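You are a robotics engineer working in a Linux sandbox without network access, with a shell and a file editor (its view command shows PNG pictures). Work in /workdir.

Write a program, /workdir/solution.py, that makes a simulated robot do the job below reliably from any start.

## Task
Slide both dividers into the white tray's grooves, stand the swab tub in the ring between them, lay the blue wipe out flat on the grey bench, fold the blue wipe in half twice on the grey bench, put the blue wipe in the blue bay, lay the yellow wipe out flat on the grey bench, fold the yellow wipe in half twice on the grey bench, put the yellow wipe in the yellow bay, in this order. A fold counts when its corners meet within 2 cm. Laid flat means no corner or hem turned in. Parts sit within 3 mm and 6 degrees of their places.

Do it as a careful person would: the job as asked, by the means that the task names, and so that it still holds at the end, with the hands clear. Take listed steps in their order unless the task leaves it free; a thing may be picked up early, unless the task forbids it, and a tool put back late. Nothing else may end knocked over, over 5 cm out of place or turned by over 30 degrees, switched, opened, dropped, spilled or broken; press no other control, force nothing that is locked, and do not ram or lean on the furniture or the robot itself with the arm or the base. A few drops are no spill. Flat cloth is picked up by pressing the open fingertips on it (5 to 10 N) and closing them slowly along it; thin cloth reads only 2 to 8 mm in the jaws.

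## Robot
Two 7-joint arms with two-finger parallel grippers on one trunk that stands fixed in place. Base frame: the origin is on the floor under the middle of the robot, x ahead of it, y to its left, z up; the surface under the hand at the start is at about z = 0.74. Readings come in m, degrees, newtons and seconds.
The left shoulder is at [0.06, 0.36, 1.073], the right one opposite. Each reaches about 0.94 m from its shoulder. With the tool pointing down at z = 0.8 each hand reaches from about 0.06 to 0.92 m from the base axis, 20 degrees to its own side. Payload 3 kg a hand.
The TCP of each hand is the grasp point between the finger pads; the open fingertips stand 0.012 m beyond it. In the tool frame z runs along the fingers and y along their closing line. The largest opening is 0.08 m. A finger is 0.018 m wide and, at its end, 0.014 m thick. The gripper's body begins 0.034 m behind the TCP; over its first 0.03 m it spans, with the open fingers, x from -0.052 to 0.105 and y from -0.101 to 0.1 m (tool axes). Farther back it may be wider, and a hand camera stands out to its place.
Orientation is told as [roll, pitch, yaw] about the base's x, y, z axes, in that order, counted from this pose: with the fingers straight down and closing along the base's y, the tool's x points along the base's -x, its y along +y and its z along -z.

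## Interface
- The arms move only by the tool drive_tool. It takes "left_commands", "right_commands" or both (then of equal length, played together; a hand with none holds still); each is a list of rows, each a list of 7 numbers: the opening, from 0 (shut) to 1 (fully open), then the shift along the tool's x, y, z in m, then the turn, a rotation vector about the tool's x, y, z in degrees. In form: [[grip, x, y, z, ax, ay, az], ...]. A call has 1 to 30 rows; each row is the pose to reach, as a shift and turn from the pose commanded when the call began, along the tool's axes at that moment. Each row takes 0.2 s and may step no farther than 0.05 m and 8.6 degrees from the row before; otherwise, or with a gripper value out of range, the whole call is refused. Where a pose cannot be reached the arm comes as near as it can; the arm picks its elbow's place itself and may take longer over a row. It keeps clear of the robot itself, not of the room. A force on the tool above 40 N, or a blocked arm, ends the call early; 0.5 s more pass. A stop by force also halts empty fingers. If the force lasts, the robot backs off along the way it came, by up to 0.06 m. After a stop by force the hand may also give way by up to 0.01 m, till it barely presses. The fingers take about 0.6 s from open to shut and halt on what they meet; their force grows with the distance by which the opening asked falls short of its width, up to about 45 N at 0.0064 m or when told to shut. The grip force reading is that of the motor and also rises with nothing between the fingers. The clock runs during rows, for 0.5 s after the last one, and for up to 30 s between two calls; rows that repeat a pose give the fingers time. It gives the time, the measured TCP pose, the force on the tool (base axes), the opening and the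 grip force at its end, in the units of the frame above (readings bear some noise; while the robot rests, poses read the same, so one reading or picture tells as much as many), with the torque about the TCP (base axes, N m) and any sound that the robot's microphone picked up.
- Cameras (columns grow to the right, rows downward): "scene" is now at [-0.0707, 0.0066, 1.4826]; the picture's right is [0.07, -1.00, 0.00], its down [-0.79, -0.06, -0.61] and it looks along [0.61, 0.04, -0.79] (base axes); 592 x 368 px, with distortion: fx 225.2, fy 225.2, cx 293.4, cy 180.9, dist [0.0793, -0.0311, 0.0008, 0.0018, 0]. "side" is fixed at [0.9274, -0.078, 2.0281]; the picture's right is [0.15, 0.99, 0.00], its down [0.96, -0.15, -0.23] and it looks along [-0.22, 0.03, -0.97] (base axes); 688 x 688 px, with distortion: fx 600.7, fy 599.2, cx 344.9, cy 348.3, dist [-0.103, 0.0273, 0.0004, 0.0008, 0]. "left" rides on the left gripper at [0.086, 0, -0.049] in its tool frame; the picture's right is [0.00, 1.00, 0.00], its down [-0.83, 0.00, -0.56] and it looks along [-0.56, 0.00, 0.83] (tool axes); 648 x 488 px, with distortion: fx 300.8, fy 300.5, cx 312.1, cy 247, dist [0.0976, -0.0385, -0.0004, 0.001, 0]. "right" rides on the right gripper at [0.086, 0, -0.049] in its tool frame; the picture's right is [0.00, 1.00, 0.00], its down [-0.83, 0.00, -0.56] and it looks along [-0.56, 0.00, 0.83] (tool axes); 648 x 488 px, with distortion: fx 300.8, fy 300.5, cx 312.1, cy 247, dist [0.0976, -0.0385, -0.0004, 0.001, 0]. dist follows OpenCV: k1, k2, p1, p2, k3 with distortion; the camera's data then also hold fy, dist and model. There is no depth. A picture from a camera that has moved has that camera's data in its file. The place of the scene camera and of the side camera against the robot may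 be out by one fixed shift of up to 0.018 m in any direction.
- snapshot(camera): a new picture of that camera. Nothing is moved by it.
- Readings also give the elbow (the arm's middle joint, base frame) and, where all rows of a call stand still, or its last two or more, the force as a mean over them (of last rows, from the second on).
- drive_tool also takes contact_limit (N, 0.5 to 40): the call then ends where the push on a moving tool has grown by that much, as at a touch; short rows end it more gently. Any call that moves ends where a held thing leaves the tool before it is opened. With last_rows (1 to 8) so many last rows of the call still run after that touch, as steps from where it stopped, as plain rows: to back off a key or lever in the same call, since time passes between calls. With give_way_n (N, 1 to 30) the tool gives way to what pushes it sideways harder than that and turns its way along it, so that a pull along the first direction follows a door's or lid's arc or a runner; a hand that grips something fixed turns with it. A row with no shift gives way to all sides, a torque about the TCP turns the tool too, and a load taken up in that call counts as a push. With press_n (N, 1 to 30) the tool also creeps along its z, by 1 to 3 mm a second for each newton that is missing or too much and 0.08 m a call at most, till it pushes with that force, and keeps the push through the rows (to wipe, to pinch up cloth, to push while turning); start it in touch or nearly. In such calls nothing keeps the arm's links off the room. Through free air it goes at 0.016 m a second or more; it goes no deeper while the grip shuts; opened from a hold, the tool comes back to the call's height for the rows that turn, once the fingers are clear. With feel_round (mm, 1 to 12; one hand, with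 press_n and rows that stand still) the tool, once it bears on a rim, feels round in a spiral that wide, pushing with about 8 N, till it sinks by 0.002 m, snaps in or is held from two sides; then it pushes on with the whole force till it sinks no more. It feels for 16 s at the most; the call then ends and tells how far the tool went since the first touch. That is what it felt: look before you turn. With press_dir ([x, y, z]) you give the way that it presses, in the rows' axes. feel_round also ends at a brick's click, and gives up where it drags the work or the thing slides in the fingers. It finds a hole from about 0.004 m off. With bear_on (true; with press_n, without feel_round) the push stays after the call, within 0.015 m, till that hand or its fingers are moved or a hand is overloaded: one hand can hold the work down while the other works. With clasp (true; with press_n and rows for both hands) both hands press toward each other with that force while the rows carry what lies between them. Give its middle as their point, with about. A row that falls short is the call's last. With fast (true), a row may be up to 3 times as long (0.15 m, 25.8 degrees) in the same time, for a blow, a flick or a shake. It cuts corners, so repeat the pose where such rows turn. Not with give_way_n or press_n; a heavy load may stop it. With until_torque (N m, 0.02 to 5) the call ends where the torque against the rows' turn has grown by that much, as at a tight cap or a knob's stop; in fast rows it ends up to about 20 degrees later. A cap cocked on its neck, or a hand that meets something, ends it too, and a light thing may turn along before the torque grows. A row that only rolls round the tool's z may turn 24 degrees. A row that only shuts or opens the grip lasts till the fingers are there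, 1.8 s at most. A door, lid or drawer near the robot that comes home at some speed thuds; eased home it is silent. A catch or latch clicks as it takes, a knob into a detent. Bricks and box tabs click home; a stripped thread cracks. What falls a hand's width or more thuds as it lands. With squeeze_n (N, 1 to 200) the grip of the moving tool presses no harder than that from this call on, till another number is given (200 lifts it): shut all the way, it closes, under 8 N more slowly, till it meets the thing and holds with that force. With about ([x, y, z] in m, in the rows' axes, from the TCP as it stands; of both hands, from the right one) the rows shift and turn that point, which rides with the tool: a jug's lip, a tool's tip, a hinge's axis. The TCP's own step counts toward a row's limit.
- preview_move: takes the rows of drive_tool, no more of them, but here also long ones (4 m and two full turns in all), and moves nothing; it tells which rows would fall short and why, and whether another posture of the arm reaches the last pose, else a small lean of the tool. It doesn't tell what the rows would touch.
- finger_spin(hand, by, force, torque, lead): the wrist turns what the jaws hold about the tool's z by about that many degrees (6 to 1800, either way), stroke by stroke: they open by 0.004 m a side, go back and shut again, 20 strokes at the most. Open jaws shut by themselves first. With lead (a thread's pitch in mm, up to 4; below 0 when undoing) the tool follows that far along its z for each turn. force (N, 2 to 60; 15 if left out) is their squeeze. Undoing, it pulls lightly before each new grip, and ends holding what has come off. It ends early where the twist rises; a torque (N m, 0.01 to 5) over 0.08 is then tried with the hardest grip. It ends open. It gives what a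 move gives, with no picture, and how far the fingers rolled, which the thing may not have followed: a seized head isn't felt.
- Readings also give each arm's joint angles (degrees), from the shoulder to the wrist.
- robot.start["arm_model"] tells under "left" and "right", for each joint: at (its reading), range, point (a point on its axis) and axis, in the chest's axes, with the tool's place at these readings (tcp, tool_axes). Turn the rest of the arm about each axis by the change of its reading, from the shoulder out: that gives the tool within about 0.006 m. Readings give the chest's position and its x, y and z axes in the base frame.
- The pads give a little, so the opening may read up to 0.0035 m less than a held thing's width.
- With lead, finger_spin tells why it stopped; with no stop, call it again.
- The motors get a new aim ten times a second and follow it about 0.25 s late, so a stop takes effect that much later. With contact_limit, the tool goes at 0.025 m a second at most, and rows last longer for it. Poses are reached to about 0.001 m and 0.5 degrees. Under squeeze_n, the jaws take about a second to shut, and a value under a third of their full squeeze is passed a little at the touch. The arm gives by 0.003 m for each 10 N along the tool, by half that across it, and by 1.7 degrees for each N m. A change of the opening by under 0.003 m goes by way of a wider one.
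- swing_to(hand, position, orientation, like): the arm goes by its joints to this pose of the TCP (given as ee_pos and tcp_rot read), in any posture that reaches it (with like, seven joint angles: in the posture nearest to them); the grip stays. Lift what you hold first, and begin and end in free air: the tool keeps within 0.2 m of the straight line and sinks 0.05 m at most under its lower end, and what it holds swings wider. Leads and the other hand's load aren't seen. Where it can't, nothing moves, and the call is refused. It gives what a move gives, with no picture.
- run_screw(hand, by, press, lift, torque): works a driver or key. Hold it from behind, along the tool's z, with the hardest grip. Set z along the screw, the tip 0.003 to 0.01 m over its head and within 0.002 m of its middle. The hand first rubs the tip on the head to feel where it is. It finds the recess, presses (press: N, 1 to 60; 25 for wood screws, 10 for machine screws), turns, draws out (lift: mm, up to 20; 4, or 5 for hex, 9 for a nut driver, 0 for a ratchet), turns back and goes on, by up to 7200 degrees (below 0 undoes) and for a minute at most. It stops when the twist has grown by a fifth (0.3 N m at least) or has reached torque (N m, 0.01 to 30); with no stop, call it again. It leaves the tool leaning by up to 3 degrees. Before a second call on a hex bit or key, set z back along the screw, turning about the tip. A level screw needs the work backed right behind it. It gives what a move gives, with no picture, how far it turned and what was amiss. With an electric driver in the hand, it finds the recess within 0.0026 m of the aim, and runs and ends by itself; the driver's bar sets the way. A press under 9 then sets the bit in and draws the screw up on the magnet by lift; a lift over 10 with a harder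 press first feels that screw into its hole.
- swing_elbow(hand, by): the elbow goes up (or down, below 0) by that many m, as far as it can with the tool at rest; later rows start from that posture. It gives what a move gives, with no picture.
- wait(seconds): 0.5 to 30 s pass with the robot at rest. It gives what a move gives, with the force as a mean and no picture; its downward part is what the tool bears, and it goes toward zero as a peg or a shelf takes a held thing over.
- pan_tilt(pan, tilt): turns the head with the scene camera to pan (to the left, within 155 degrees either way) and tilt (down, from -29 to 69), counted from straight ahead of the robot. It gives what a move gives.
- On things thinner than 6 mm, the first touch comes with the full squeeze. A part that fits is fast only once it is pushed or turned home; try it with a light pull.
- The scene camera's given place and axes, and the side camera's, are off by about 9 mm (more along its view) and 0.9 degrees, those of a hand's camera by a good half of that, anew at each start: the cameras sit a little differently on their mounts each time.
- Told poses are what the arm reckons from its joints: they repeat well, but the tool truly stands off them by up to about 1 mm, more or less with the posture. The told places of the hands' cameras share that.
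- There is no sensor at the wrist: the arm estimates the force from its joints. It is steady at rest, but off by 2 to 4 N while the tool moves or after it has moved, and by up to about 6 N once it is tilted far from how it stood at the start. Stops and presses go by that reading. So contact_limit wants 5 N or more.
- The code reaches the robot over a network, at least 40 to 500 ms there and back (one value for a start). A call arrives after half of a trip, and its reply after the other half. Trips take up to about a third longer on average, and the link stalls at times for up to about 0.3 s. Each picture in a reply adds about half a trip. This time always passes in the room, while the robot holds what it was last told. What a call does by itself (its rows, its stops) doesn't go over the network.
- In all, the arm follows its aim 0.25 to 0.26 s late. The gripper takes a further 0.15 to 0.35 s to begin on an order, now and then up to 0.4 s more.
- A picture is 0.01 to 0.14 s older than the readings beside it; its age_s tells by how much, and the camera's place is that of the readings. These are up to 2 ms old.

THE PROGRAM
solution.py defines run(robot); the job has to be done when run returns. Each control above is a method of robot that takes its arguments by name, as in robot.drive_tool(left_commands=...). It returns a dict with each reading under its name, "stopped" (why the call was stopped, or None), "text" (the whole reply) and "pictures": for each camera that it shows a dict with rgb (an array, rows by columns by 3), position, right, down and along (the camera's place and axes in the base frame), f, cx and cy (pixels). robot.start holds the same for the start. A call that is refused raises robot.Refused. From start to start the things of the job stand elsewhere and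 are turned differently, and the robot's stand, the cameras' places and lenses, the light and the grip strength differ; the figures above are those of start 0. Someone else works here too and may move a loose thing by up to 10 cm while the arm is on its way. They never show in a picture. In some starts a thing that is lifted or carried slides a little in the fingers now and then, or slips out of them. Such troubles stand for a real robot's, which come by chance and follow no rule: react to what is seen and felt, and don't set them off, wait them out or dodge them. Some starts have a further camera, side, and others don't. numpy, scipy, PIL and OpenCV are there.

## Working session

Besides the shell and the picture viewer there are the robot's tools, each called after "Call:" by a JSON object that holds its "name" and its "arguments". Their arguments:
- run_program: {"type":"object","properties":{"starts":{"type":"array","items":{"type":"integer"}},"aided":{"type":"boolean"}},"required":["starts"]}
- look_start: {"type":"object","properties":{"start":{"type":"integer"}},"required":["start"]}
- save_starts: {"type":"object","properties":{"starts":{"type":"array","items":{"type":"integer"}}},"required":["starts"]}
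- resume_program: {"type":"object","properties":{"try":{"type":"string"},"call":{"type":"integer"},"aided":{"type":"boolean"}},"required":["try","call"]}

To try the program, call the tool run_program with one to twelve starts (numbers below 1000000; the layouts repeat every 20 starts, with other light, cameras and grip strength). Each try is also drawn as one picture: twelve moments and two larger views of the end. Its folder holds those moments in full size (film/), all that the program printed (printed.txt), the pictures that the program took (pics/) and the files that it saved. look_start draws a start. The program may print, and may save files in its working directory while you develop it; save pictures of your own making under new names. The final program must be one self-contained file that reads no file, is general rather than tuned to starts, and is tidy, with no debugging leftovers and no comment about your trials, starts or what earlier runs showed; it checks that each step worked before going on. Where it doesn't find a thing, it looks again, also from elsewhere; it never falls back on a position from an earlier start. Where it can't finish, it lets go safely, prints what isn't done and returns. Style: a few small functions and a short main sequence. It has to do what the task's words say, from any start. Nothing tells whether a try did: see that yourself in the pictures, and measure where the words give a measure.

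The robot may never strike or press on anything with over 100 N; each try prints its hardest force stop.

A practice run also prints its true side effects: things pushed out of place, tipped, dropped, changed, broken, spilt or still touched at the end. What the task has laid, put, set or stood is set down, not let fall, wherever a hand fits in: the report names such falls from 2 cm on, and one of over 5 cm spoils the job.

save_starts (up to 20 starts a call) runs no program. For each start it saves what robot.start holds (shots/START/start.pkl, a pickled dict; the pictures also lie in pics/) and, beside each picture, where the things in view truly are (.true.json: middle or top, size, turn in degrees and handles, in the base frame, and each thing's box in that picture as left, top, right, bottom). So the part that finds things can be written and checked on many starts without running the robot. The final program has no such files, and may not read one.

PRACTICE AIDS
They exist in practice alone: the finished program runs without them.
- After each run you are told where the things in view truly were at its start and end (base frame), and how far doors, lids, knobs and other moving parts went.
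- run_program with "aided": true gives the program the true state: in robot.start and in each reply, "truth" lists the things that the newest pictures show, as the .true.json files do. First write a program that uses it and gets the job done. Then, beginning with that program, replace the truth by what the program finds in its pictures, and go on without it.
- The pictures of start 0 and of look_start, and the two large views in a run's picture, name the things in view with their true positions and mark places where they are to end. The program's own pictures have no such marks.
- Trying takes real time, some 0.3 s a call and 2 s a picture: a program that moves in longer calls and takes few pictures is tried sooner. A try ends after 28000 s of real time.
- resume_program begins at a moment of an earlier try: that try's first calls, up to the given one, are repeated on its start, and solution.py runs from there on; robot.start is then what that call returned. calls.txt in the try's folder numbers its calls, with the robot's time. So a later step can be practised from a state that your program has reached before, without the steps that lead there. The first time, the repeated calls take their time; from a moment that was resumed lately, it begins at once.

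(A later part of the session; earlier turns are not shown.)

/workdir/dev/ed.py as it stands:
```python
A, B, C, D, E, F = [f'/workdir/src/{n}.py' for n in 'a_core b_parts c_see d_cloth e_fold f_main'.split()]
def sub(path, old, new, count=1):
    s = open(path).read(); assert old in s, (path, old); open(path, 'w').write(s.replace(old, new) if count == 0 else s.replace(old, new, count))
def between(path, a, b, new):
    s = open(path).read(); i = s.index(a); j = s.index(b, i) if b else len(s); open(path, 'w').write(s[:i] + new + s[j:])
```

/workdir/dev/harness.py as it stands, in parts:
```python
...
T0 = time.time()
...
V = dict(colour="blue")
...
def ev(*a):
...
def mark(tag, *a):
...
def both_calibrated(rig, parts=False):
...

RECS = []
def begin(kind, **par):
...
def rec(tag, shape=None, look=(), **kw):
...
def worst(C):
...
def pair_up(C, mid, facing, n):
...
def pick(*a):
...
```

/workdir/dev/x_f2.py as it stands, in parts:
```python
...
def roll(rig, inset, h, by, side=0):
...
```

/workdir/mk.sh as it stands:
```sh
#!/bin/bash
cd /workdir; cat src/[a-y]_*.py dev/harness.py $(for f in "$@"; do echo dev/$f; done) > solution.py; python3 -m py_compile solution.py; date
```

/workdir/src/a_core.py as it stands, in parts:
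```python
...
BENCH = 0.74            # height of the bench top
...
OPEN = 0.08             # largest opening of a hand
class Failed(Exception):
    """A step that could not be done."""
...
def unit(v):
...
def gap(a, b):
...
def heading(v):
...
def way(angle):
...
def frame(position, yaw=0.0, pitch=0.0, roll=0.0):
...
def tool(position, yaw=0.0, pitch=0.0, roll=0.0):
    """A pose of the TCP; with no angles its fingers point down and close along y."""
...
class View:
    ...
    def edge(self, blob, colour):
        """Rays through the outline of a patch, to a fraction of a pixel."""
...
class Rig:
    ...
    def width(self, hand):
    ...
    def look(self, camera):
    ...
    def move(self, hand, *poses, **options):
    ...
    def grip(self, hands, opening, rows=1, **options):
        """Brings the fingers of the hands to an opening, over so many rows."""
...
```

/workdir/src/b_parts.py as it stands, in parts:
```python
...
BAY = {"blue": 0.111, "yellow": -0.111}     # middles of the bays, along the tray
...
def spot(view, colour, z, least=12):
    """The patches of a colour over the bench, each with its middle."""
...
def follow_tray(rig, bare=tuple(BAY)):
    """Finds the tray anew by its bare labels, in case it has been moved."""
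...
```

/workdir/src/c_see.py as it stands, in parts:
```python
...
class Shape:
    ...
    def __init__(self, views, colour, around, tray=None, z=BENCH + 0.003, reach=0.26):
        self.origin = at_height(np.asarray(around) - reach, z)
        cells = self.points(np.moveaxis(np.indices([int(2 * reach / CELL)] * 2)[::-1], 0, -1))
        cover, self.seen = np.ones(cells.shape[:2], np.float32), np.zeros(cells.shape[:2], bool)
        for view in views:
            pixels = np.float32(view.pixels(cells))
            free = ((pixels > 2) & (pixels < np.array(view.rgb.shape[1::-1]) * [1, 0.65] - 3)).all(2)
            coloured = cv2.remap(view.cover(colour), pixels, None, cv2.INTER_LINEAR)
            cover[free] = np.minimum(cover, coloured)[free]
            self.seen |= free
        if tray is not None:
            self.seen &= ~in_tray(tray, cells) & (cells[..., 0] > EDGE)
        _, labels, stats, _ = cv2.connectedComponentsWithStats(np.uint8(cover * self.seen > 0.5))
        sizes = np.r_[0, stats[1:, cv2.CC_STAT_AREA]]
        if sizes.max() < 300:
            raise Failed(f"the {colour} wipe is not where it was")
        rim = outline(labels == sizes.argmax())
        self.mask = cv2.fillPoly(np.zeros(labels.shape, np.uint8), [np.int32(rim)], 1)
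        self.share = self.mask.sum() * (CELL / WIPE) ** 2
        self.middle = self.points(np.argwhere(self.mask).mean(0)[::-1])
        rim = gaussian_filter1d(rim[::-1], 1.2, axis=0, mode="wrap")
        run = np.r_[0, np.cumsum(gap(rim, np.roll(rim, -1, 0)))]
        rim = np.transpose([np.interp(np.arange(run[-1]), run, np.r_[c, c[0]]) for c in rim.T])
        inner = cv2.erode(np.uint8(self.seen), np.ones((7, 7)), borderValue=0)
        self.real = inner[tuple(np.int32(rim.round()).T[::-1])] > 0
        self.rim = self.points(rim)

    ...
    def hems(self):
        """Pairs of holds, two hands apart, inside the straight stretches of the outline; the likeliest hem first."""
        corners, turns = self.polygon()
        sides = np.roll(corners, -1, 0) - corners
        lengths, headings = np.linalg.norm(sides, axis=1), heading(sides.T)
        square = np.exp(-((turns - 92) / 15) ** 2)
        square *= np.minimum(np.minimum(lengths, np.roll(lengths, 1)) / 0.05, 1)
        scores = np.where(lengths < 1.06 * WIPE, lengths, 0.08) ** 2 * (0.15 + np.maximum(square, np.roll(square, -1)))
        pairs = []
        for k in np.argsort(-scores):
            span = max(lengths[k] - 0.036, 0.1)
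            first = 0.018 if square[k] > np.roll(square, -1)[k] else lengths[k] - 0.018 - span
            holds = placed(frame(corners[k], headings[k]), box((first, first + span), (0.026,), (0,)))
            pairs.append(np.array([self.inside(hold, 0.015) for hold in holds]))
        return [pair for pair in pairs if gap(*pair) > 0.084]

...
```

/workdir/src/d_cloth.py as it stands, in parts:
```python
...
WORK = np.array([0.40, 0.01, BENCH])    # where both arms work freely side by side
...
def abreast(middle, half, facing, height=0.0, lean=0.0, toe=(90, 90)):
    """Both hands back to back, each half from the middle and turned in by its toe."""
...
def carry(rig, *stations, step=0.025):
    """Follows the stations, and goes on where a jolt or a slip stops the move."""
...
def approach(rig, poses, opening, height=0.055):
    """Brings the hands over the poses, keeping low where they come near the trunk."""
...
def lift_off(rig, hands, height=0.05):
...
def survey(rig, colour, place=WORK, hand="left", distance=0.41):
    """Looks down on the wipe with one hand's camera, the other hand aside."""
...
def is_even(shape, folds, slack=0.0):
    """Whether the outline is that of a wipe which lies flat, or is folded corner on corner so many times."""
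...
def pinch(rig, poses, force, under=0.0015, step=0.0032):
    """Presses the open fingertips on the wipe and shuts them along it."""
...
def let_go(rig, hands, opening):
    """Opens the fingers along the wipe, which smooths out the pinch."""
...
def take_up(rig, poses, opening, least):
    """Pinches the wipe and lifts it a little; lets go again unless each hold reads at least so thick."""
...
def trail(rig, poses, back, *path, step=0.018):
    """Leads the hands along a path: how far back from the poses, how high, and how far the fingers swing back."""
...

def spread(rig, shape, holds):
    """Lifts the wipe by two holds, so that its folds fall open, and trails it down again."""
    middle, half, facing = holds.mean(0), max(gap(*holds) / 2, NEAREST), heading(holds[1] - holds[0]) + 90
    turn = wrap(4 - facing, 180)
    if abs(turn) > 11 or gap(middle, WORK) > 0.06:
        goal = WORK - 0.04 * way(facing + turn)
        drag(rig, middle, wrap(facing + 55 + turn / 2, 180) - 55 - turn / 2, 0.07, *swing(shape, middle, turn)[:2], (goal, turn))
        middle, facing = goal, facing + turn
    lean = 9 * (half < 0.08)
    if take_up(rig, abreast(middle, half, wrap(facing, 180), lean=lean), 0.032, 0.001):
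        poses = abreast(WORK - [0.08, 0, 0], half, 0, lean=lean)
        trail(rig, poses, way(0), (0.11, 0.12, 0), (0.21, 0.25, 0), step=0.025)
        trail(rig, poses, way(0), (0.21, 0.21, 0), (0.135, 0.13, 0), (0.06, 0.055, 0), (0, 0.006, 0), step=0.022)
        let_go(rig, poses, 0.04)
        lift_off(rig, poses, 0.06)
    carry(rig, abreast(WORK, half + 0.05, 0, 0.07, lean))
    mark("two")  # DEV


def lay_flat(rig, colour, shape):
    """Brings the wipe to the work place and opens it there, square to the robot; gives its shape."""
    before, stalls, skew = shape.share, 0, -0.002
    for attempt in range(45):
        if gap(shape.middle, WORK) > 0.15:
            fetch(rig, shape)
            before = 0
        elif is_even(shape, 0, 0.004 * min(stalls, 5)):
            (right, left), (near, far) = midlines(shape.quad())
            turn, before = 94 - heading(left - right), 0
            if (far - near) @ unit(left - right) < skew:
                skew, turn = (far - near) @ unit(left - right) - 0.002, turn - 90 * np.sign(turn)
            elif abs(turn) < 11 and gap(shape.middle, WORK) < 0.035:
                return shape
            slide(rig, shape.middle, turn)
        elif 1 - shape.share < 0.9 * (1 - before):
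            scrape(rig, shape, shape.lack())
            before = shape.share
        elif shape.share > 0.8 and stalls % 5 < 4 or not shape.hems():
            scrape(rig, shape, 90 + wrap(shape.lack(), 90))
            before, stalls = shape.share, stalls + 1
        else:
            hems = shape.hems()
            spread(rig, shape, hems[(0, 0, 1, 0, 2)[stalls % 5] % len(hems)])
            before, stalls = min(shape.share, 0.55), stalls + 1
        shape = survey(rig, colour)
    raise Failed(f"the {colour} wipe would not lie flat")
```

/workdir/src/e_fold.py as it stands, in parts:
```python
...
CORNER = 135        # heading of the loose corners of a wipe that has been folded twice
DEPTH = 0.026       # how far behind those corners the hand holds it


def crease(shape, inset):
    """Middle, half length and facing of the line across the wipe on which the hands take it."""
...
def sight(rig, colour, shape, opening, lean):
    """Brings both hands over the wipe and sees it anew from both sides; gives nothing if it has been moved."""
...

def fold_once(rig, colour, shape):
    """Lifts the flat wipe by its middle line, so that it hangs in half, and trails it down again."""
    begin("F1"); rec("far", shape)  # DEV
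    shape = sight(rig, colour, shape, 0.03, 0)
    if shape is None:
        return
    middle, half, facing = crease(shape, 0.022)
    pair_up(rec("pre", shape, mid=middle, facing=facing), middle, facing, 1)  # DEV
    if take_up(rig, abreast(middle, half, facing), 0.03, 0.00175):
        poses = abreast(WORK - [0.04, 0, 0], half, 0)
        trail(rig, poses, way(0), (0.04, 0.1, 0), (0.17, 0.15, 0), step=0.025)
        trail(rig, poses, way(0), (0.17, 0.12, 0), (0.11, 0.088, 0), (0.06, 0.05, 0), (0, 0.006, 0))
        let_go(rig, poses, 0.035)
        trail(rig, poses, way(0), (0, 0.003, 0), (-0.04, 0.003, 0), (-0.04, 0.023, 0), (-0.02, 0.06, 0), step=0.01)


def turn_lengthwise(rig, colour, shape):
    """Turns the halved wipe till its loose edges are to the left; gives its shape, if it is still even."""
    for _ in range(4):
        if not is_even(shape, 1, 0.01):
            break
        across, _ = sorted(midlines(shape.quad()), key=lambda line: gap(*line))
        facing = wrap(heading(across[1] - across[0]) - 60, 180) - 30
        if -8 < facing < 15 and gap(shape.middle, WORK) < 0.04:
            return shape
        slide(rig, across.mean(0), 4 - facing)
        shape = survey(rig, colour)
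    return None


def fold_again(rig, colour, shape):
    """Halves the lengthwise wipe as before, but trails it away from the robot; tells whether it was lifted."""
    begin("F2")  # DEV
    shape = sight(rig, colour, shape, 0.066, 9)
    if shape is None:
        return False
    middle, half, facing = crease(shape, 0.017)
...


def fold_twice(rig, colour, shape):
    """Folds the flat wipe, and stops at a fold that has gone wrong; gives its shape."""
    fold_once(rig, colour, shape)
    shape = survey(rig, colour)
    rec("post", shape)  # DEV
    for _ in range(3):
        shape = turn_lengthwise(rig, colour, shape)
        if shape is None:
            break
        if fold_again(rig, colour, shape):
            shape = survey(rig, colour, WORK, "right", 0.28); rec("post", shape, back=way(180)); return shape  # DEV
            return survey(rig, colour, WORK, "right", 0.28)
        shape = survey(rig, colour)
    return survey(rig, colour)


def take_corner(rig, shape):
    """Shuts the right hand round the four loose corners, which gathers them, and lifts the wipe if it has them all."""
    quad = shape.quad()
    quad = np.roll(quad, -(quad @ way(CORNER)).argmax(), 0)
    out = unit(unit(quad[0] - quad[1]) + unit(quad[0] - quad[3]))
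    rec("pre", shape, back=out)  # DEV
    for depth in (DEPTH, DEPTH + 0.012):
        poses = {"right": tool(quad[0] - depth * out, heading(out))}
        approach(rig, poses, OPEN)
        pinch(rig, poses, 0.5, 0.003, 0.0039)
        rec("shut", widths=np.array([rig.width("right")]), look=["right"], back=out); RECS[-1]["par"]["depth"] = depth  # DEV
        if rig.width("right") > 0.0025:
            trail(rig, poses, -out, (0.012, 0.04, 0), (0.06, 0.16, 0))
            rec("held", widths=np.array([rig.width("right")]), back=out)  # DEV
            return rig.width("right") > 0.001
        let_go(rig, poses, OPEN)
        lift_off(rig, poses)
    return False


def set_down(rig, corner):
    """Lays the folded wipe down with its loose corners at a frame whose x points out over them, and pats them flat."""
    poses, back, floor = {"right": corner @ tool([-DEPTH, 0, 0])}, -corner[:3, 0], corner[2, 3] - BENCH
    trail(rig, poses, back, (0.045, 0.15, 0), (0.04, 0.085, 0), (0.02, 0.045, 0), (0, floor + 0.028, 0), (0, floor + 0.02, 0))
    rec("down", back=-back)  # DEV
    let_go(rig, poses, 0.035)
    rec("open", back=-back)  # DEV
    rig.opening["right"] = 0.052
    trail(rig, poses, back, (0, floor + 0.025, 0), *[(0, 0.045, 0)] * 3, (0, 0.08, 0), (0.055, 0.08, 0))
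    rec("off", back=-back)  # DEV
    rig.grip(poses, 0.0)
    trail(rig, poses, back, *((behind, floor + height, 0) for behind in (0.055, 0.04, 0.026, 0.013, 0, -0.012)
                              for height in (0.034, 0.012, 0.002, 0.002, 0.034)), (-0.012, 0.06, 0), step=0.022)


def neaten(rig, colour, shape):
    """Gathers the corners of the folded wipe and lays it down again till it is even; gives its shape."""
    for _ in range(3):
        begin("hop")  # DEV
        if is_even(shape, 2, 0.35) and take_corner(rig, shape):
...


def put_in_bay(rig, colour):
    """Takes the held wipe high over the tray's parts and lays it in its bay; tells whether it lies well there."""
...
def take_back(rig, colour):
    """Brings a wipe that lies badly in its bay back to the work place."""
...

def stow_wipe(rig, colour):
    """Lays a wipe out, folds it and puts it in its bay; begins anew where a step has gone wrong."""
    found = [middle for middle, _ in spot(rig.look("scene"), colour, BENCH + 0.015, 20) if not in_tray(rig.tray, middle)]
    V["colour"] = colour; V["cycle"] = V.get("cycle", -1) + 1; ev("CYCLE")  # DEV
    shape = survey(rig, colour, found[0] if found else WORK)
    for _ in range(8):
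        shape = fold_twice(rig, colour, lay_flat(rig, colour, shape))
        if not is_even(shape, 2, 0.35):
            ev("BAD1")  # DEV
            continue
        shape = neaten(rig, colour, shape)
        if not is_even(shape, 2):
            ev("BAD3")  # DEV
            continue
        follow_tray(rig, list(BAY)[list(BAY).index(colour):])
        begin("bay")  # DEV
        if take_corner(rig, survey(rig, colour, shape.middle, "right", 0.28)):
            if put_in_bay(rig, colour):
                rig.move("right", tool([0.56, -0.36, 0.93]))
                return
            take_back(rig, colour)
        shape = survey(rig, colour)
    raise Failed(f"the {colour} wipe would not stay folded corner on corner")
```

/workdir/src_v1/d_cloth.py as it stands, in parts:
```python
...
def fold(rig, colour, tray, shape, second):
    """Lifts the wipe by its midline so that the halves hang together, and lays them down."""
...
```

```bash
cd /workdir; cp -r src src_v7; cd dev; cat > /tmp/e.py <<'EOF'
from ed import *
between(E,'def fold_once(','def turn_lengthwise(','''def fold(rig, colour, shape, inset, opening, lean, least):
    """Lifts the wipe by its middle line, so that it hangs in half, and draws it back up over the bench's edge."""
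    n = 1 + (opening > 0.05); par = begin(f"F{n}", end=pick("tilt", "iron") if n == 1 else "tilt"); rec("far", shape)  # DEV
    shape = sight(rig, colour, shape, opening, lean)
    if shape is None:
        return False
    middle, half, facing = crease(shape, inset)
    pair_up(rec("pre", shape, mid=middle, facing=facing + 180), middle, facing + 180, n)  # DEV
    lifted = take_up(rig, abreast(middle, half, facing, lean=lean), opening, least)
    if lifted:
        poses, back = abreast(WORK + [0.05, 0, 0], half, 0, lean=lean), way(180)
        trail(rig, poses, back, (0.05, 0.125, 0))
        rec("hang")  # DEV
        trail(rig, poses, back, (0.07, 0.135, 25), (0.13, 0.135, 50), (0.245, 0.13, 50), (0.245, 0.083, 50), step=0.025)
        trail(rig, poses, back, (0.19, 0.07, 50), (0.14, 0.052, 48), (0.06, 0.045, 44), (0.04, 0.034, 37), (0.02, 0.018, 25))
        if par["end"] == "iron":  # DEV
            trail(rig, poses, back, (0.01, 0.006, 0)); let_go(rig, poses, 0.035)  # DEV
            trail(rig, poses, back, (0.01, 0.003, 0), (-0.03, 0.003, 0), (-0.03, 0.023, 0), (-0.01, 0.06, 0), step=0.01)  # DEV
            return True  # DEV
        let_go(rig, poses, 0.035)
        trail(rig, poses, back, (-0.015, 0.018, 25), (-0.02, 0.04, 0), (0, 0.06, 0), step=0.01)
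    carry(rig, abreast(WORK, 0.1, 0, 0.06, lean))
    return lifted


''')
between(E,'def fold_again(','def take_corner(','''def fold_twice(rig, colour, shape):
    """Folds the flat wipe, and stops at a fold that has gone wrong; gives its shape."""
    fold(rig, colour, shape, **FIRST_FOLD)
    shape = survey(rig, colour)
    rec("post", shape)  # DEV
    for _ in range(3):
        shape = turn_lengthwise(rig, colour, shape)
        if shape is None:
            break
        if fold(rig, colour, shape, **SECOND_FOLD):
            shape = survey(rig, colour, WORK, "right", 0.28); rec("post", shape, back=way(180)); return shape  # DEV
            return survey(rig, colour, WORK, "right", 0.28)
        shape = survey(rig, colour)
    return survey(rig, colour)


''')
sub(E,'- 60, 180) - 30','- 120, 180) + 30')
sub(E,'''the hand holds it
''','''the hand holds it
FIRST_FOLD = dict(inset=0.022, opening=0.03, lean=0, least=0.00175)
SECOND_FOLD = dict(inset=0.017, opening=0.066, lean=9, least=0.0027)
''')
between(E,'def take_corner(','def neaten(','''def take_corner(rig, shape):
    """Shuts the right hand round the four loose corners, which gathers them, and lifts the wipe if it has them all."""
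    quad = shape.quad()
    quad = np.roll(quad, -(quad @ way(CORNER)).argmax(), 0)
    out = unit(unit(quad[0] - quad[1]) + unit(quad[0] - quad[3]))
    behind = (shape.rim @ out).max() + 0.003 - shape.rim @ out
    rec("pre", shape, back=out, over=quad[0] @ out - (shape.rim @ out).max())  # DEV
    for depth in (DEPTH, DEPTH + 0.012):
        poses = {"right": tool(shape.rim[np.abs(behind - depth) < 0.01].mean(0), heading(out))}
        approach(rig, poses, OPEN)
        pinch(rig, poses, 0.5, 0.003, 0.0039)
        rec("shut", widths=np.array([rig.width("right")]), back=out); RECS[-1]["depth"] = depth  # DEV
        if rig.width("right") > 0.0025:
            trail(rig, poses, -out, (0.012, 0.04, 0), (0.06, 0.16, 0))
            return rig.width("right") > 0.001
        let_go(rig, poses, OPEN)
        lift_off(rig, poses)
    return False


def set_down(rig, corner):
    """Lays the folded wipe down with its loose corners at a frame whose x points out over them, and pats them flat."""
    poses, back, floor = {"right": corner @ tool([-DEPTH, 0, 0])}, -corner[:3, 0], corner[2, 3] - BENCH
    par = RECS[-1]["par"]; par.update(tilt=pick(0, 25), pull=pick(0.0, 0.014, 0.014)); tilt, pull = -par["tilt"], par["pull"]  # DEV
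    trail(rig, poses, back, (0.045, 0.15, 0), (0.04, 0.085, 0), (0.02, 0.045, tilt / 2), (0, floor + 0.028, tilt), (0, floor + 0.02, tilt))
    let_go(rig, poses, 0.035)
    rig.opening["right"] = 0.052
    trail(rig, poses, back, (0, floor + 0.025, tilt), *[(0, 0.045, tilt / 2)] * 3, (0, 0.08, 0), (0.055, 0.08, 0))
    rec("off", back=-back)  # DEV
    rig.grip(poses, 0.0)
    if pull:  # DEV
        trail(rig, poses, back, (0.05, floor + 0.012, 0), (0.05, floor + 0.002, 0))
        trail(rig, poses, back, (0.05, floor + 0.001, 0), (0.05 + pull, floor + 0.001, 0), step=0.005)
        rec("pulled", back=-back)  # DEV
    trail(rig, poses, back, *((behind + pull, floor + height, 0) for behind in (0.05, 0.038, 0.026, 0.013, 0, -0.012)
                              for height in (0.034, 0.012, 0.002, 0.002, 0.034)), (-0.012, 0.06, 0), step=0.022)


''')
sub(C,'''        pairs = []
''','''        scores *= 1 - 0.15 * np.sin(np.radians(headings))
        pairs = []
''')
sub(D,'''def lay_flat(rig, colour, shape):
    """Brings the wipe to the work place and opens it there, square to the robot; gives its shape."""
''','''def lay_flat(rig, colour, place):
    """Brings the wipe to the work place and opens it there, square to the robot; gives its shape."""
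    shape = survey(rig, colour, place)
''')
sub(D,'''def spread(rig, shape, holds):
    """Lifts the wipe by two holds, so that its folds fall open, and trails it down again."""
''','''def spread(rig, shape, holds):
    """Lifts the wipe by two holds, so that its folds fall open, and trails it down again."""
    begin("two"); rec("pre", shape, holds=holds)  # DEV
''')
sub(D,'''    mark("two")''','''    mark("two", RECS[-1].get("shut", {}).get("widths", ""))''')
between(E,'def stow_wipe(',None,'''def stow_wipe(rig, colour):
    """Lays a wipe out, folds it and puts it in its bay; begins anew where a step has gone wrong."""
    found = [middle for middle, _ in spot(rig.look("scene"), colour, BENCH + 0.015, 20) if gap(middle, rig.tray[:3, 3]) > 0.22]
    V["colour"] = colour; V["cycle"] = V.get("cycle", -1) + 1; ev("CYCLE")  # DEV
    for place in found[:1] + [WORK] * 7:
        shape = fold_twice(rig, colour, lay_flat(rig, colour, place))
        if not is_even(shape, 2, 0.35):
            ev("BAD1")  # DEV
            continue
        shape = neaten(rig, colour, shape)
        if not is_even(shape, 2):
            ev("BAD3")  # DEV
            continue
        follow_tray(rig, list(BAY)[list(BAY).index(colour):])
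        begin("bay")  # DEV
        if take_corner(rig, survey(rig, colour, shape.middle, "right", 0.28)):
            if put_in_bay(rig, colour):
                rig.move("right", tool([0.56, -0.36, 0.93]))
                return
            take_back(rig, colour)
    raise Failed(f"the {colour} wipe would not stay folded corner on corner")
''')
sub(C,'sizes.max() < 300','sizes.max() < 1500')
EOF
PYTHONPATH=. python3 /tmp/e.py; grep -l "share 0.01" ../runs/049*/events.txt; cat x_h1.py | tail -30
```

```text
../runs/049_start135/events.txt
../runs/049_start154/events.txt
../runs/049_start158/events.txt
../runs/049_start162/events.txt
        lift_off(rig, poses, 0.06)
    carry(rig, abreast(WORK, half + 0.05, 0, 0.07, lean))

def experiment(rig):
    tray = both_calibrated(rig)
    colour = V["colour"] = "blue"; V["pics"] = 0; V["cycle"] = 0
    place, last, before = find_wipe(rig, colour, tray), None, 0
    t0 = time.time(); ev("CYCLE"); tried = 0
    while time.time() - t0 < 1300:
        shape, place = survey(rig, colour, tray, place), WORK
        if RECS and "post" not in RECS[-1]: rec("post", shape)
        if gap(shape.middle, WORK) > 0.15:
            fetch(rig, shape); last = "mess"
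        elif shape.share > 0.85:
            V["cycle"] += 1; ev("CYCLE"); tried = 0
            if take_up(rig, {"left": tool(shape.middle + pick(0, 0.04, 0.06) * way(pick(0, 70, 140, 210, 280)), wrap(heading(hems(shape)[0][2]) + 55, 90) - 55)}, 0.05, 0.001):
                drape(rig, "left")
            last = "mess"
        elif last == "mess" or (last == "scrape" and shape.share < before + 0.06) or (last == "hang" and shape.share < 0.55):
            tried = tried + 1 if last == "hang" and abs(shape.share - before) < 0.02 else 0
            hem = hems(shape)[tried % 3]; L = gap(hem[0], hem[1])
            how = pick("two", "two", "two", "corner", "mid") if L > 0.128 else pick("corner", "mid") if L > 0.08 else "corner"
            p = begin("hang", how=how, L=round(L, 3), depth=pick(0.02, 0.028), op=pick(0.03, 0.042))
            rec("pre", shape, hem=hem)
            if how == "two": hang_two(rig, shape, hem, p["depth"], p["op"])
            else: hang_one(rig, hem, 0.022 if how == "corner" else min(L - 0.02, 0.11), p["depth"], p["op"])
            ev(how); last = "hang"
        else:
            scrape(rig, shape, shape.lack(), 0.06); last = "scrape"
        before = shape.share
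```

```bash
cd /workdir; cat > dev/x_hop.py <<'E'

def experiment(rig):
    V["limit"] = 1500
    both_calibrated(rig)
    colour = V["colour"] = "blue"; V["cycle"] = -1
    place = ([middle for middle, _ in spot(rig.look("scene"), colour, BENCH + 0.015, 20) if gap(middle, rig.tray[:3, 3]) > 0.22] + [WORK])[0]
    while time.time() - T0 < 1450:
        V["cycle"] += 1; ev("CYCLE")
        shape, place = fold_twice(rig, colour, lay_flat(rig, colour, place)), WORK
        bad = 0
        while is_even(shape, 2, 0.35) and bad < 3 and time.time() - T0 < 1450:
            begin("hop")
            if take_corner(rig, shape):
                set_down(rig, frame(WORK + [0, 0.035, 0], CORNER))
            shape = survey(rig, colour, WORK + [0.05, -0.02, 0], "right", 0.28)
            C = rec("post", shape, back=way(CORNER))
            bad = bad + 1 if worst(C) > 0.024 else 0
E
./mk.sh x_hop.py
```

```text
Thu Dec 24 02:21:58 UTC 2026
```

Call:
{"name": "run_program", "arguments": {"starts": [163,164,165,166,167,168,169,170,171,172,173,174], "aided": true}}

```text
start 163: the program ran to its end; ended at 771 s after 378 calls; force stops 6, the hardest at 40 N; side effects: none; picture: runs/050_start163/film.png
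truly, at the start (base frame, m): red divider middle [0.795, -0.312, 0.774], turned -96.0 degrees; red divider middle [0.838, -0.316, 0.774], turned -96.0 degrees; swab tub middle [0.788, -0.166, 0.785], turned 70.0 degrees; blue wipe middle [0.693, 0.393, 0.76], its own corners [[0.632, 0.452, 0.741], [0.615, 0.366, 0.741], [0.679, 0.309, 0.741], [0.775, 0.453, 0.745]], 32% lying open; grey bench top [0.62, 0.052, 0.74], turned -90.0 degrees; blue bay top [0.64, -0.187, 0.744], turned 180.0 degrees; yellow wipe middle [0.723, 0.1, 0.756], its own corners [[0.755, 0.063, 0.741], [0.803, 0.145, 0.779], [0.685, 0.211, 0.741], [0.63, 0.009, 0.743]], 42% lying open; yellow bay top [0.64, -0.409, 0.744], turned 180.0 degrees; white tray middle [0.64, -0.298, 0.762], turned 180.0 degrees; black slotted rest middle [0.816, -0.314, 0.75], turned -96.0 degrees
truly, at the end (base frame, m): red divider middle [0.795, -0.312, 0.774], turned -96.0 degrees; red divider middle [0.838, -0.316, 0.774], turned -96.0 degrees; swab tub middle [0.788, -0.166, 0.785], turned 70.0 degrees; blue wipe middle [0.471, -0.022, 0.747], its own corners [[0.408, 0.043, 0.743], [0.421, 0.035, 0.743], [0.421, 0.035, 0.741], [0.422, 0.046, 0.742]], 26% lying open; grey bench top [0.62, 0.052, 0.74], turned -90.0 degrees; blue bay top [0.665, -0.19, 0.744], turned 176.0 degrees; yellow wipe middle [0.723, 0.1, 0.756], its own corners [[0.755, 0.063, 0.741], [0.803, 0.145, 0.779], [0.685, 0.211, 0.741], [0.63, 0.009, 0.743]], 42% lying open; yellow bay top [0.648, -0.412, 0.744], turned 176.0 degrees; white tray middle [0.657, -0.301, 0.762], turned 176.0 degrees
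real 1485 elbows [0.4109, -0.363]

start 164: the program ran to its end; ended at 786 s after 369 calls; force stops 3, the hardest at 40 N; side effects: none; picture: runs/050_start164/film.png
truly, at the start (base frame, m): red divider middle [0.839, -0.273, 0.774], turned -86.0 degrees; red divider middle [0.883, -0.27, 0.774], turned -86.0 degrees; swab tub middle [0.773, -0.015, 0.785], turned -66.0 degrees; blue wipe middle [0.641, 0.398, 0.76], its own corners [[0.567, 0.417, 0.742], [0.586, 0.33, 0.741], [0.659, 0.294, 0.741], [0.713, 0.483, 0.745]], 36% lying open; grey bench top [0.62, 0.052, 0.74], turned -90.0 degrees; blue bay top [0.64, -0.187, 0.744], turned 180.0 degrees; yellow wipe middle [0.701, 0.117, 0.753], its own corners [[0.721, 0.088, 0.747], [0.755, 0.193, 0.742], [0.653, 0.213, 0.741], [0.648, -0.001, 0.743]], 42% lying open; yellow bay top [0.64, -0.409, 0.744], turned 180.0 degrees; white tray middle [0.64, -0.298, 0.762], turned 180.0 degrees; black slotted rest middle [0.861, -0.272, 0.75], turned -86.0 degrees
truly, at the end (base frame, m): red divider middle [0.839, -0.273, 0.774], turned -86.0 degrees; red divider middle [0.883, -0.27, 0.774], turned -86.0 degrees; swab tub middle [0.773, -0.015, 0.785], turned -66.0 degrees; blue wipe middle [0.463, -0.021, 0.745], its own corners [[0.403, 0.035, 0.756], [0.409, 0.046, 0.741], [0.41, 0.036, 0.756], [0.41, 0.037, 0.751]], 27% lying open; grey bench top [0.62, 0.052, 0.74], turned -90.0 degrees; blue bay top [0.665, -0.191, 0.744], turned 176.0 degrees; yellow wipe middle [0.701, 0.117, 0.753], its own corners [[0.721, 0.088, 0.747], [0.755, 0.193, 0.742], [0.653, 0.213, 0.741], [0.648, -0.001, 0.743]], 42% lying open; yellow bay top [0.648, -0.413, 0.744], turned 176.0 degrees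; white tray middle [0.656, -0.302, 0.762], turned 176.0 degrees
real 1486 elbows [0.4201, -0.3592]

start 165: the program ran to its end; ended at 831 s after 408 calls; force stops 5, the hardest at 40 N; side effects: none; picture: runs/050_start165/film.png
truly, at the start (base frame, m): red divider middle [0.778, -0.306, 0.774], turned -83.0 degrees; red divider middle [0.821, -0.3, 0.774], turned -83.0 degrees; swab tub middle [0.869, -0.039, 0.785], turned -48.0 degrees; blue wipe middle [0.634, 0.424, 0.758], its own corners [[0.59, 0.472, 0.741], [0.557, 0.397, 0.741], [0.609, 0.329, 0.741], [0.739, 0.453, 0.745]], 35% lying open; grey bench top [0.62, 0.052, 0.74], turned -90.0 degrees; blue bay top [0.64, -0.187, 0.744], turned 180.0 degrees; yellow wipe middle [0.716, 0.098, 0.755], its own corners [[0.749, 0.073, 0.745], [0.762, 0.186, 0.769], [0.677, 0.193, 0.741], [0.667, -0.021, 0.743]], 40% lying open; yellow bay top [0.64, -0.409, 0.744], turned 180.0 degrees; white tray middle [0.64, -0.298, 0.762], turned 180.0 degrees; black slotted rest middle [0.799, -0.303, 0.75], turned -83.0 degrees
truly, at the end (base frame, m): red divider middle [0.778, -0.306, 0.774], turned -83.0 degrees; red divider middle [0.821, -0.3, 0.774], turned -83.0 degrees; swab tub middle [0.869, -0.039, 0.785], turned -48.0 degrees; blue wipe middle [0.351, -0.016, 0.749], its own corners [[0.337, -0.014, 0.741], [0.448, -0.042, 0.746], [0.387, 0.069, 0.744], [0.343, 0.075, 0.741]], 34% lying open; grey bench top [0.62, 0.052, 0.74], turned -90.0 degrees; blue bay top [0.664, -0.191, 0.744], turned 176.0 degrees; yellow wipe middle [0.716, 0.098, 0.755], its own corners [[0.749, 0.073, 0.745], [0.762, 0.186, 0.769], [0.677, 0.193, 0.741], [0.667, -0.021, 0.743]], 40%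 lying open; yellow bay top [0.648, -0.412, 0.744], turned 176.0 degrees; white tray middle [0.656, -0.302, 0.762], turned 176.0 degrees; black slotted rest middle [0.799, -0.303, 0.75], turned -83.0 degrees
                                                                                           ^^^^^^^^^^^^^^^^^^^^^^^^^^^
<run_path>.Failed: out of time

real 1531 elbows [0.422, -0.3631]

start 166: the program ran to its end; ended at 781 s after 357 calls; force stops 5, the hardest at 40 N; side effects: none; picture: runs/050_start166/film.png
truly, at the start (base frame, m): red divider middle [0.793, -0.316, 0.774], turned -111.0 degrees; red divider middle [0.834, -0.333, 0.774], turned -111.0 degrees; swab tub middle [0.868, -0.104, 0.785], turned -23.0 degrees; blue wipe middle [0.686, 0.41, 0.756], its own corners [[0.636, 0.464, 0.741], [0.609, 0.399, 0.741], [0.679, 0.289, 0.742], [0.781, 0.454, 0.745]], 35% lying open; grey bench top [0.62, 0.052, 0.74], turned -90.0 degrees; blue bay top [0.64, -0.187, 0.744], turned 180.0 degrees; yellow wipe middle [0.79, 0.093, 0.756], its own corners [[0.83, 0.067, 0.741], [0.836, 0.187, 0.741], [0.764, 0.175, 0.745], [0.741, -0.019, 0.745]], 37% lying open; yellow bay top [0.64, -0.409, 0.744], turned 180.0 degrees; white tray middle [0.64, -0.298, 0.762], turned 180.0 degrees; black slotted rest middle [0.813, -0.325, 0.75], turned -111.0 degrees
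truly, at the end (base frame, m): red divider middle [0.793, -0.316, 0.774], turned -111.0 degrees; red divider middle [0.834, -0.333, 0.774], turned -111.0 degrees; swab tub middle [0.868, -0.104, 0.785], turned -23.0 degrees; blue wipe middle [0.455, -0.011, 0.747], its own corners [[0.395, 0.046, 0.749], [0.42, 0.044, 0.741], [0.407, 0.059, 0.747], [0.408, 0.059, 0.741]], 26% lying open; grey bench top [0.62, 0.052, 0.74], turned -90.0 degrees; blue bay top [0.664, -0.191, 0.744], turned 176.0 degrees; yellow wipe middle [0.79, 0.093, 0.756], its own corners [[0.83, 0.067, 0.741], [0.836, 0.187, 0.741], [0.764, 0.175, 0.745], [0.741, -0.019, 0.745]], 37% lying open; yellow bay top [0.648, -0.412, 0.744], turned 176.0 degrees; white tray middle [0.656, -0.301, 0.762], turned 176.0 degrees
real 1502 elbows [0.4111, -0.361]

start 167: the program ran to its end; ended at 776 s after 372 calls; force stops 5, the hardest at 40 N; side effects: none; picture: runs/050_start167/film.png
truly, at the start (base frame, m): red divider middle [0.805, -0.308, 0.774], turned -111.0 degrees; red divider middle [0.846, -0.324, 0.774], turned -111.0 degrees; swab tub middle [0.833, -0.005, 0.785], turned -55.0 degrees; blue wipe middle [0.664, 0.406, 0.757], its own corners [[0.613, 0.418, 0.741], [0.618, 0.336, 0.745], [0.721, 0.307, 0.744], [0.718, 0.497, 0.746]], 37% lying open; grey bench top [0.62, 0.052, 0.74], turned -90.0 degrees; blue bay top [0.64, -0.187, 0.744], turned 180.0 degrees; yellow wipe middle [0.735, 0.11, 0.755], its own corners [[0.754, 0.07, 0.741], [0.819, 0.146, 0.769], [0.664, 0.217, 0.741], [0.672, 0.008, 0.744]], 40% lying open; yellow bay top [0.64, -0.409, 0.744], turned 180.0 degrees; white tray middle [0.64, -0.298, 0.762], turned 180.0 degrees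; black slotted rest middle [0.826, -0.316, 0.75], turned -111.0 degrees
truly, at the end (base frame, m): red divider middle [0.805, -0.308, 0.774], turned -111.0 degrees; red divider middle [0.846, -0.324, 0.774], turned -111.0 degrees; swab tub middle [0.833, -0.005, 0.785], turned -55.0 degrees; blue wipe middle [0.458, -0.019, 0.746], its own corners [[0.397, 0.048, 0.741], [0.403, 0.027, 0.742], [0.403, 0.023, 0.741], [0.397, 0.046, 0.743]], 26% lying open; grey bench top [0.62, 0.052, 0.74], turned -90.0 degrees; blue bay top [0.64, -0.187, 0.744], turned 180.0 degrees; yellow wipe middle [0.735, 0.11, 0.755], its own corners [[0.754, 0.07, 0.741], [0.819, 0.146, 0.769], [0.664, 0.217, 0.741], [0.672, 0.008, 0.744]], 40% lying open; yellow bay top [0.64, -0.409, 0.744], turned 180.0 degrees; white tray middle [0.64, -0.298, 0.762], turned 180.0 degrees
real 1482 elbows [0.41, -0.365]

start 168: the program ran to its end; ended at 788 s after 329 calls; force stops 5, the hardest at 40 N; side effects: none; picture: runs/050_start168/film.png
truly, at the start (base frame, m): red divider middle [0.791, -0.253, 0.774], turned -87.0 degrees; red divider middle [0.835, -0.251, 0.774], turned -87.0 degrees; swab tub middle [0.765, 0.014, 0.785], turned -134.0 degrees; blue wipe middle [0.636, 0.381, 0.758], its own corners [[0.57, 0.433, 0.741], [0.545, 0.347, 0.741], [0.638, 0.279, 0.741], [0.719, 0.454, 0.745]], 35% lying open; grey bench top [0.62, 0.052, 0.74], turned -90.0 degrees; blue bay top [0.64, -0.187, 0.744], turned 180.0 degrees; yellow wipe middle [0.729, 0.118, 0.755], its own corners [[0.767, 0.065, 0.741], [0.823, 0.164, 0.753], [0.689, 0.229, 0.741], [0.659, 0.021, 0.742]], 41% lying open; yellow bay top [0.64, -0.409, 0.744], turned 180.0 degrees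; white tray middle [0.64, -0.298, 0.762], turned 180.0 degrees; black slotted rest middle [0.813, -0.252, 0.75], turned -87.0 degrees
truly, at the end (base frame, m): red divider middle [0.791, -0.253, 0.774], turned -87.0 degrees; red divider middle [0.835, -0.251, 0.774], turned -87.0 degrees; swab tub middle [0.765, 0.014, 0.785], turned -134.0 degrees; blue wipe middle [0.459, -0.012, 0.745], its own corners [[0.396, 0.048, 0.745], [0.409, 0.054, 0.744], [0.409, 0.055, 0.742], [0.408, 0.05, 0.749]], 27% lying open; grey bench top [0.62, 0.052, 0.74], turned -90.0 degrees; blue bay top [0.665, -0.192, 0.744], turned 176.0 degrees; yellow wipe middle [0.729, 0.118, 0.755], its own corners [[0.767, 0.065, 0.741], [0.823, 0.164, 0.753], [0.689, 0.229, 0.741], [0.659, 0.021, 0.742]], 41% lying open; yellow bay top [0.648, -0.413, 0.744], turned 176.0 degrees; white tray middle [0.656, -0.302, 0.762], turned 176.0 degrees
real 1454 elbows [0.412, -0.36]

start 169: the program ran to its end; ended at 812 s after 324 calls; force stops 1, the hardest at 40 N; side effects: none; picture: runs/050_start169/film.png
truly, at the start (base frame, m): red divider middle [0.812, -0.229, 0.774], turned -108.0 degrees; red divider middle [0.854, -0.242, 0.774], turned -108.0 degrees; swab tub middle [0.752, -0.049, 0.785], turned 128.0 degrees; blue wipe middle [0.724, 0.392, 0.759], its own corners [[0.656, 0.408, 0.741], [0.681, 0.325, 0.741], [0.761, 0.298, 0.741], [0.769, 0.486, 0.745]], 33% lying open; grey bench top [0.62, 0.052, 0.74], turned -90.0 degrees; blue bay top [0.64, -0.187, 0.744], turned 180.0 degrees; yellow wipe middle [0.74, 0.113, 0.754], its own corners [[0.76, 0.07, 0.744], [0.802, 0.183, 0.76], [0.705, 0.212, 0.741], [0.695, 0.004, 0.747]], 38% lying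 open; yellow bay top [0.64, -0.409, 0.744], turned 180.0 degrees; white tray middle [0.64, -0.298, 0.762], turned 180.0 degrees; black slotted rest middle [0.833, -0.235, 0.75], turned -108.0 degrees
truly, at the end (base frame, m): red divider middle [0.812, -0.229, 0.774], turned -108.0 degrees; red divider middle [0.854, -0.242, 0.774], turned -108.0 degrees; swab tub middle [0.752, -0.049, 0.785], turned 128.0 degrees; blue wipe middle [0.458, -0.004, 0.746], its own corners [[0.396, 0.048, 0.746], [0.416, 0.07, 0.741], [0.406, 0.055, 0.753], [0.406, 0.055, 0.748]], 27% lying open; grey bench top [0.62, 0.052, 0.74], turned -90.0 degrees; blue bay top [0.64, -0.187, 0.744], turned 180.0 degrees; yellow wipe middle [0.74, 0.113, 0.754], its own corners [[0.76, 0.07, 0.744], [0.802, 0.183, 0.76], [0.705, 0.212, 0.741], [0.695, 0.004, 0.747]], 38% lying open; yellow bay top [0.64, -0.409, 0.744], turned 180.0 degrees; white tray middle [0.64, -0.298, 0.762], turned 180.0 degrees
real 1512 elbows [0.4079, -0.369]

start 170: the program ran to its end; ended at 815 s after 393 calls; force stops 9, the hardest at 40 N; side effects: none; picture: runs/050_start170/film.png
truly, at the start (base frame, m): red divider middle [0.776, -0.251, 0.774], turned -88.0 degrees; red divider middle [0.82, -0.25, 0.774], turned -88.0 degrees; swab tub middle [0.774, -0.023, 0.785], turned 123.0 degrees; blue wipe middle [0.681, 0.397, 0.758], its own corners [[0.608, 0.453, 0.741], [0.593, 0.371, 0.741], [0.675, 0.287, 0.741], [0.768, 0.452, 0.746]], 33% lying open; grey bench top [0.62, 0.052, 0.74], turned -90.0 degrees; blue bay top [0.64, -0.187, 0.744], turned 180.0 degrees; yellow wipe middle [0.824, 0.113, 0.756], its own corners [[0.857, 0.059, 0.743], [0.905, 0.146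, 0.777], [0.749, 0.212, 0.741], [0.776, 0.01, 0.745]], 39% lying open; yellow bay top [0.64, -0.409, 0.744], turned 180.0 degrees; white tray middle [0.64, -0.298, 0.762], turned 180.0 degrees; black slotted rest middle [0.798, -0.25, 0.75], turned -88.0 degrees
truly, at the end (base frame, m): red divider middle [0.776, -0.251, 0.774], turned -88.0 degrees; red divider middle [0.82, -0.25, 0.774], turned -88.0 degrees; swab tub middle [0.774, -0.023, 0.785], turned 123.0 degrees; blue wipe middle [0.453, -0.01, 0.745], its own corners [[0.397, 0.051, 0.742], [0.399, 0.049, 0.748], [0.394, 0.048, 0.747], [0.394, 0.05, 0.743]], 26% lying open; grey bench top [0.62, 0.052, 0.74], turned -90.0 degrees; blue bay top [0.64, -0.187, 0.744], turned 180.0 degrees; yellow wipe middle [0.824, 0.113, 0.756], its own corners [[0.857, 0.059, 0.743], [0.905, 0.146, 0.777], [0.749, 0.212, 0.741], [0.776, 0.01, 0.745]], 39% lying open; yellow bay top [0.64, -0.409, 0.744], turned 180.0 degrees; white tray middle [0.64, -0.298, 0.762], turned 180.0 degrees
real 1504 elbows [0.4169, -0.3642]

start 171: the program ran to its end; ended at 783 s after 382 calls; force stops 6, the hardest at 40 N; side effects: none; picture: runs/050_start171/film.png
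truly, at the start (base frame, m): red divider middle [0.777, -0.239, 0.774], turned -99.0 degrees; red divider middle [0.82, -0.246, 0.774], turned -99.0 degrees; swab tub middle [0.68, -0.018, 0.785], turned -155.0 degrees; blue wipe middle [0.658, 0.434, 0.758], its own corners [[0.607, 0.449, 0.741], [0.624, 0.37, 0.752], [0.66, 0.337, 0.741], [0.749, 0.492, 0.748]], 31% lying open; grey bench top [0.62, 0.052, 0.74], turned -90.0 degrees; blue bay top [0.64, -0.187, 0.744], turned 180.0 degrees; yellow wipe middle [0.818, 0.145, 0.757], its own corners [[0.858, 0.11, 0.741], [0.862, 0.23, 0.762], [0.766, 0.224, 0.743], [0.803, 0.032, 0.747]], 34% lying open; yellow bay top [0.64, -0.409, 0.744], turned 180.0 degrees; white tray middle [0.64, -0.298, 0.762], turned 180.0 degrees; black slotted rest middle [0.799, -0.243, 0.75], turned -99.0 degrees
truly, at the end (base frame, m): red divider middle [0.777, -0.239, 0.774], turned -99.0 degrees; red divider middle [0.82, -0.246, 0.774], turned -99.0 degrees; swab tub middle [0.68, -0.018, 0.785], turned -155.0 degrees; blue wipe middle [0.461, -0.013, 0.747], its own corners [[0.403, 0.037, 0.745], [0.409, 0.036, 0.753], [0.403, 0.037, 0.75], [0.401, 0.037, 0.749]], 23% lying open; grey bench top [0.62, 0.052, 0.74], turned -90.0 degrees; blue bay top [0.664, -0.19, 0.744], turned 176.0 degrees; yellow wipe middle [0.818, 0.145, 0.757], its own corners [[0.858, 0.11, 0.741], [0.862, 0.23, 0.762], [0.766, 0.224, 0.743], [0.803, 0.032, 0.747]], 34% lying open; yellow bay top [0.648, -0.411, 0.744], turned 176.0 degrees; white tray middle [0.656, -0.301, 0.762], turned 176.0 degrees
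real 1540 elbows [0.4319, -0.3622]

start 172: the program ran to its end; ended at 798 s after 381 calls; force stops 3, the hardest at 40 N; side effects: none; picture: runs/050_start172/film.png
truly, at the start (base frame, m): red divider middle [0.8, -0.335, 0.774], turned -89.0 degrees; red divider middle [0.844, -0.335, 0.774], turned -89.0 degrees; swab tub middle [0.89, -0.102, 0.785], turned 155.0 degrees; blue wipe middle [0.629, 0.415, 0.758], its own corners [[0.563, 0.418, 0.741], [0.585, 0.337, 0.741], [0.665, 0.319, 0.741], [0.689, 0.509, 0.746]], 36% lying open; grey bench top [0.62, 0.052, 0.74], turned -90.0 degrees; blue bay top [0.64, -0.187, 0.744], turned 180.0 degrees; yellow wipe middle [0.722, 0.075, 0.755], its own corners [[0.782, 0.024, 0.744], [0.783, 0.16, 0.756], [0.674, 0.155, 0.741], [0.692, -0.044, 0.745]], 39% lying open; yellow bay top [0.64, -0.409, 0.744], turned 180.0 degrees; white tray middle [0.64, -0.298, 0.762], turned 180.0 degrees
truly, at the end (base frame, m): red divider middle [0.8, -0.335, 0.774], turned -89.0 degrees; red divider middle [0.844, -0.335, 0.774], turned -89.0 degrees; swab tub middle [0.89, -0.102, 0.785], turned 155.0 degrees; blue wipe middle [0.402, 0.004, 0.748], its own corners [[0.475, 0.033, 0.741], [0.495, 0.083, 0.751], [0.274, 0.059, 0.743], [0.383, 0.043, 0.741]], 49% lying open; grey bench top [0.62, 0.052, 0.74], turned -90.0 degrees; blue bay top [0.64, -0.187, 0.744], turned 180.0 degrees; yellow wipe middle [0.722, 0.075, 0.755], its own corners [[0.782, 0.024, 0.744], [0.783, 0.16, 0.756], [0.674, 0.155, 0.741], [0.692, -0.044, 0.745]], 39% lying open; yellow bay top [0.64, -0.409, 0.744], turned 180.0 degrees; white tray middle [0.64, -0.298, 0.762], turned 180.0 degrees; black slotted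 rest middle [0.822, -0.335, 0.75], turned -89.0 degrees
                                                                                           ^^^^^^^^^^^^^^^^^^^^^^^^^^^
<run_path>.Failed: out of time

real 1522 elbows [0.4261, -0.3651]

start 173: the program ran to its end; ended at 785 s after 359 calls; force stops 7, the hardest at 40 N; side effects: none; picture: runs/050_start173/film.png
truly, at the start (base frame, m): red divider middle [0.806, -0.373, 0.774], turned -117.0 degrees; red divider middle [0.845, -0.394, 0.774], turned -117.0 degrees; swab tub middle [0.716, -0.089, 0.785], turned -150.0 degrees; blue wipe middle [0.717, 0.312, 0.758], its own corners [[0.645, 0.371, 0.744], [0.645, 0.277, 0.741], [0.7, 0.226, 0.743], [0.807, 0.375, 0.746]], 34% lying open; grey bench top [0.62, 0.002, 0.74], turned -90.0 degrees; blue bay top [0.64, -0.237, 0.744], turned 180.0 degrees; yellow wipe middle [0.721, 0.026, 0.756], its own corners [[0.733, -0.03, 0.741], [0.812, 0.035, 0.773], [0.68, 0.143, 0.741], [0.634, -0.059, 0.742]], 40% lying open; yellow bay top [0.64, -0.459, 0.744], turned 180.0 degrees; white tray middle [0.64, -0.348, 0.762], turned 180.0 degrees; black slotted rest middle [0.825, -0.383, 0.75], turned -117.0 degrees
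truly, at the end (base frame, m): red divider middle [0.806, -0.373, 0.774], turned -117.0 degrees; red divider middle [0.845, -0.394, 0.774], turned -117.0 degrees; swab tub middle [0.716, -0.089, 0.785], turned -150.0 degrees; blue wipe middle [0.462, -0.025, 0.744], its own corners [[0.387, 0.016, 0.741], [0.396, 0.025, 0.741], [0.396, 0.018, 0.754], [0.39, 0.014, 0.744]], 27% lying open; grey bench top [0.62, 0.002, 0.74], turned -90.0 degrees; blue bay top [0.64, -0.237, 0.744], turned 180.0 degrees; yellow wipe middle [0.721, 0.026, 0.756], its own corners [[0.733, -0.03, 0.741], [0.812, 0.035, 0.773], [0.68, 0.143, 0.741], [0.634, -0.059, 0.742]], 40% lying open; yellow bay top [0.64, -0.459, 0.744], turned 180.0 degrees; white tray middle [0.64, -0.348, 0.762], turned 180.0 degrees
real 1451 elbows [0.408, -0.3667]

start 174: the program ran to its end; ended at 827 s after 415 calls; force stops 1, the hardest at 40 N; side effects: none; picture: runs/050_start174/film.png
truly, at the start (base frame, m): red divider middle [0.842, -0.238, 0.774], turned -85.0 degrees; red divider middle [0.886, -0.234, 0.774], turned -85.0 degrees; swab tub middle [0.733, -0.033, 0.785], turned 53.0 degrees; blue wipe middle [0.656, 0.395, 0.759], its own corners [[0.615, 0.438, 0.741], [0.584, 0.361, 0.741], [0.618, 0.308, 0.742], [0.752, 0.426, 0.746]], 33% lying open; grey bench top [0.62, 0.052, 0.74], turned -90.0 degrees; blue bay top [0.64, -0.187, 0.744], turned 180.0 degrees; yellow wipe middle [0.76, 0.086, 0.755], its own corners [[0.804, 0.049, 0.741], [0.815, 0.171, 0.746], [0.676, 0.15, 0.741], [0.748, -0.017, 0.755]], 38% lying open; yellow bay top [0.64, -0.409, 0.744], turned 180.0 degrees; white tray middle [0.64, -0.298, 0.762], turned 180.0 degrees; black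 slotted rest middle [0.864, -0.236, 0.75], turned -85.0 degrees
truly, at the end (base frame, m): red divider middle [0.842, -0.238, 0.774], turned -85.0 degrees; red divider middle [0.886, -0.234, 0.774], turned -85.0 degrees; swab tub middle [0.733, -0.033, 0.785], turned 53.0 degrees; blue wipe middle [0.389, 0.008, 0.743], its own corners [[0.334, 0.132, 0.748], [0.331, -0.111, 0.746], [0.332, -0.113, 0.747], [0.331, 0.114, 0.746]], 51% lying open; grey bench top [0.62, 0.052, 0.74], turned -90.0 degrees; blue bay top [0.64, -0.187, 0.744], turned 180.0 degrees; yellow wipe middle [0.76, 0.086, 0.755], its own corners [[0.804, 0.049, 0.741], [0.815, 0.171, 0.746], [0.676, 0.15, 0.741], [0.748, -0.017, 0.755]], 38% lying open; yellow bay top [0.64, -0.409, 0.744], turned 180.0 degrees; white tray middle [0.64, -0.298, 0.762], turned 180.0 degrees; black slotted rest middle [0.864, -0.236, 0.75], turned -85.0 degrees
                                                                                           ^^^^^^^^^^^^^^^^^^^^^^^^^^^
<run_path>.Failed: out of time

real 1577 elbows [0.413, -0.3602]
```

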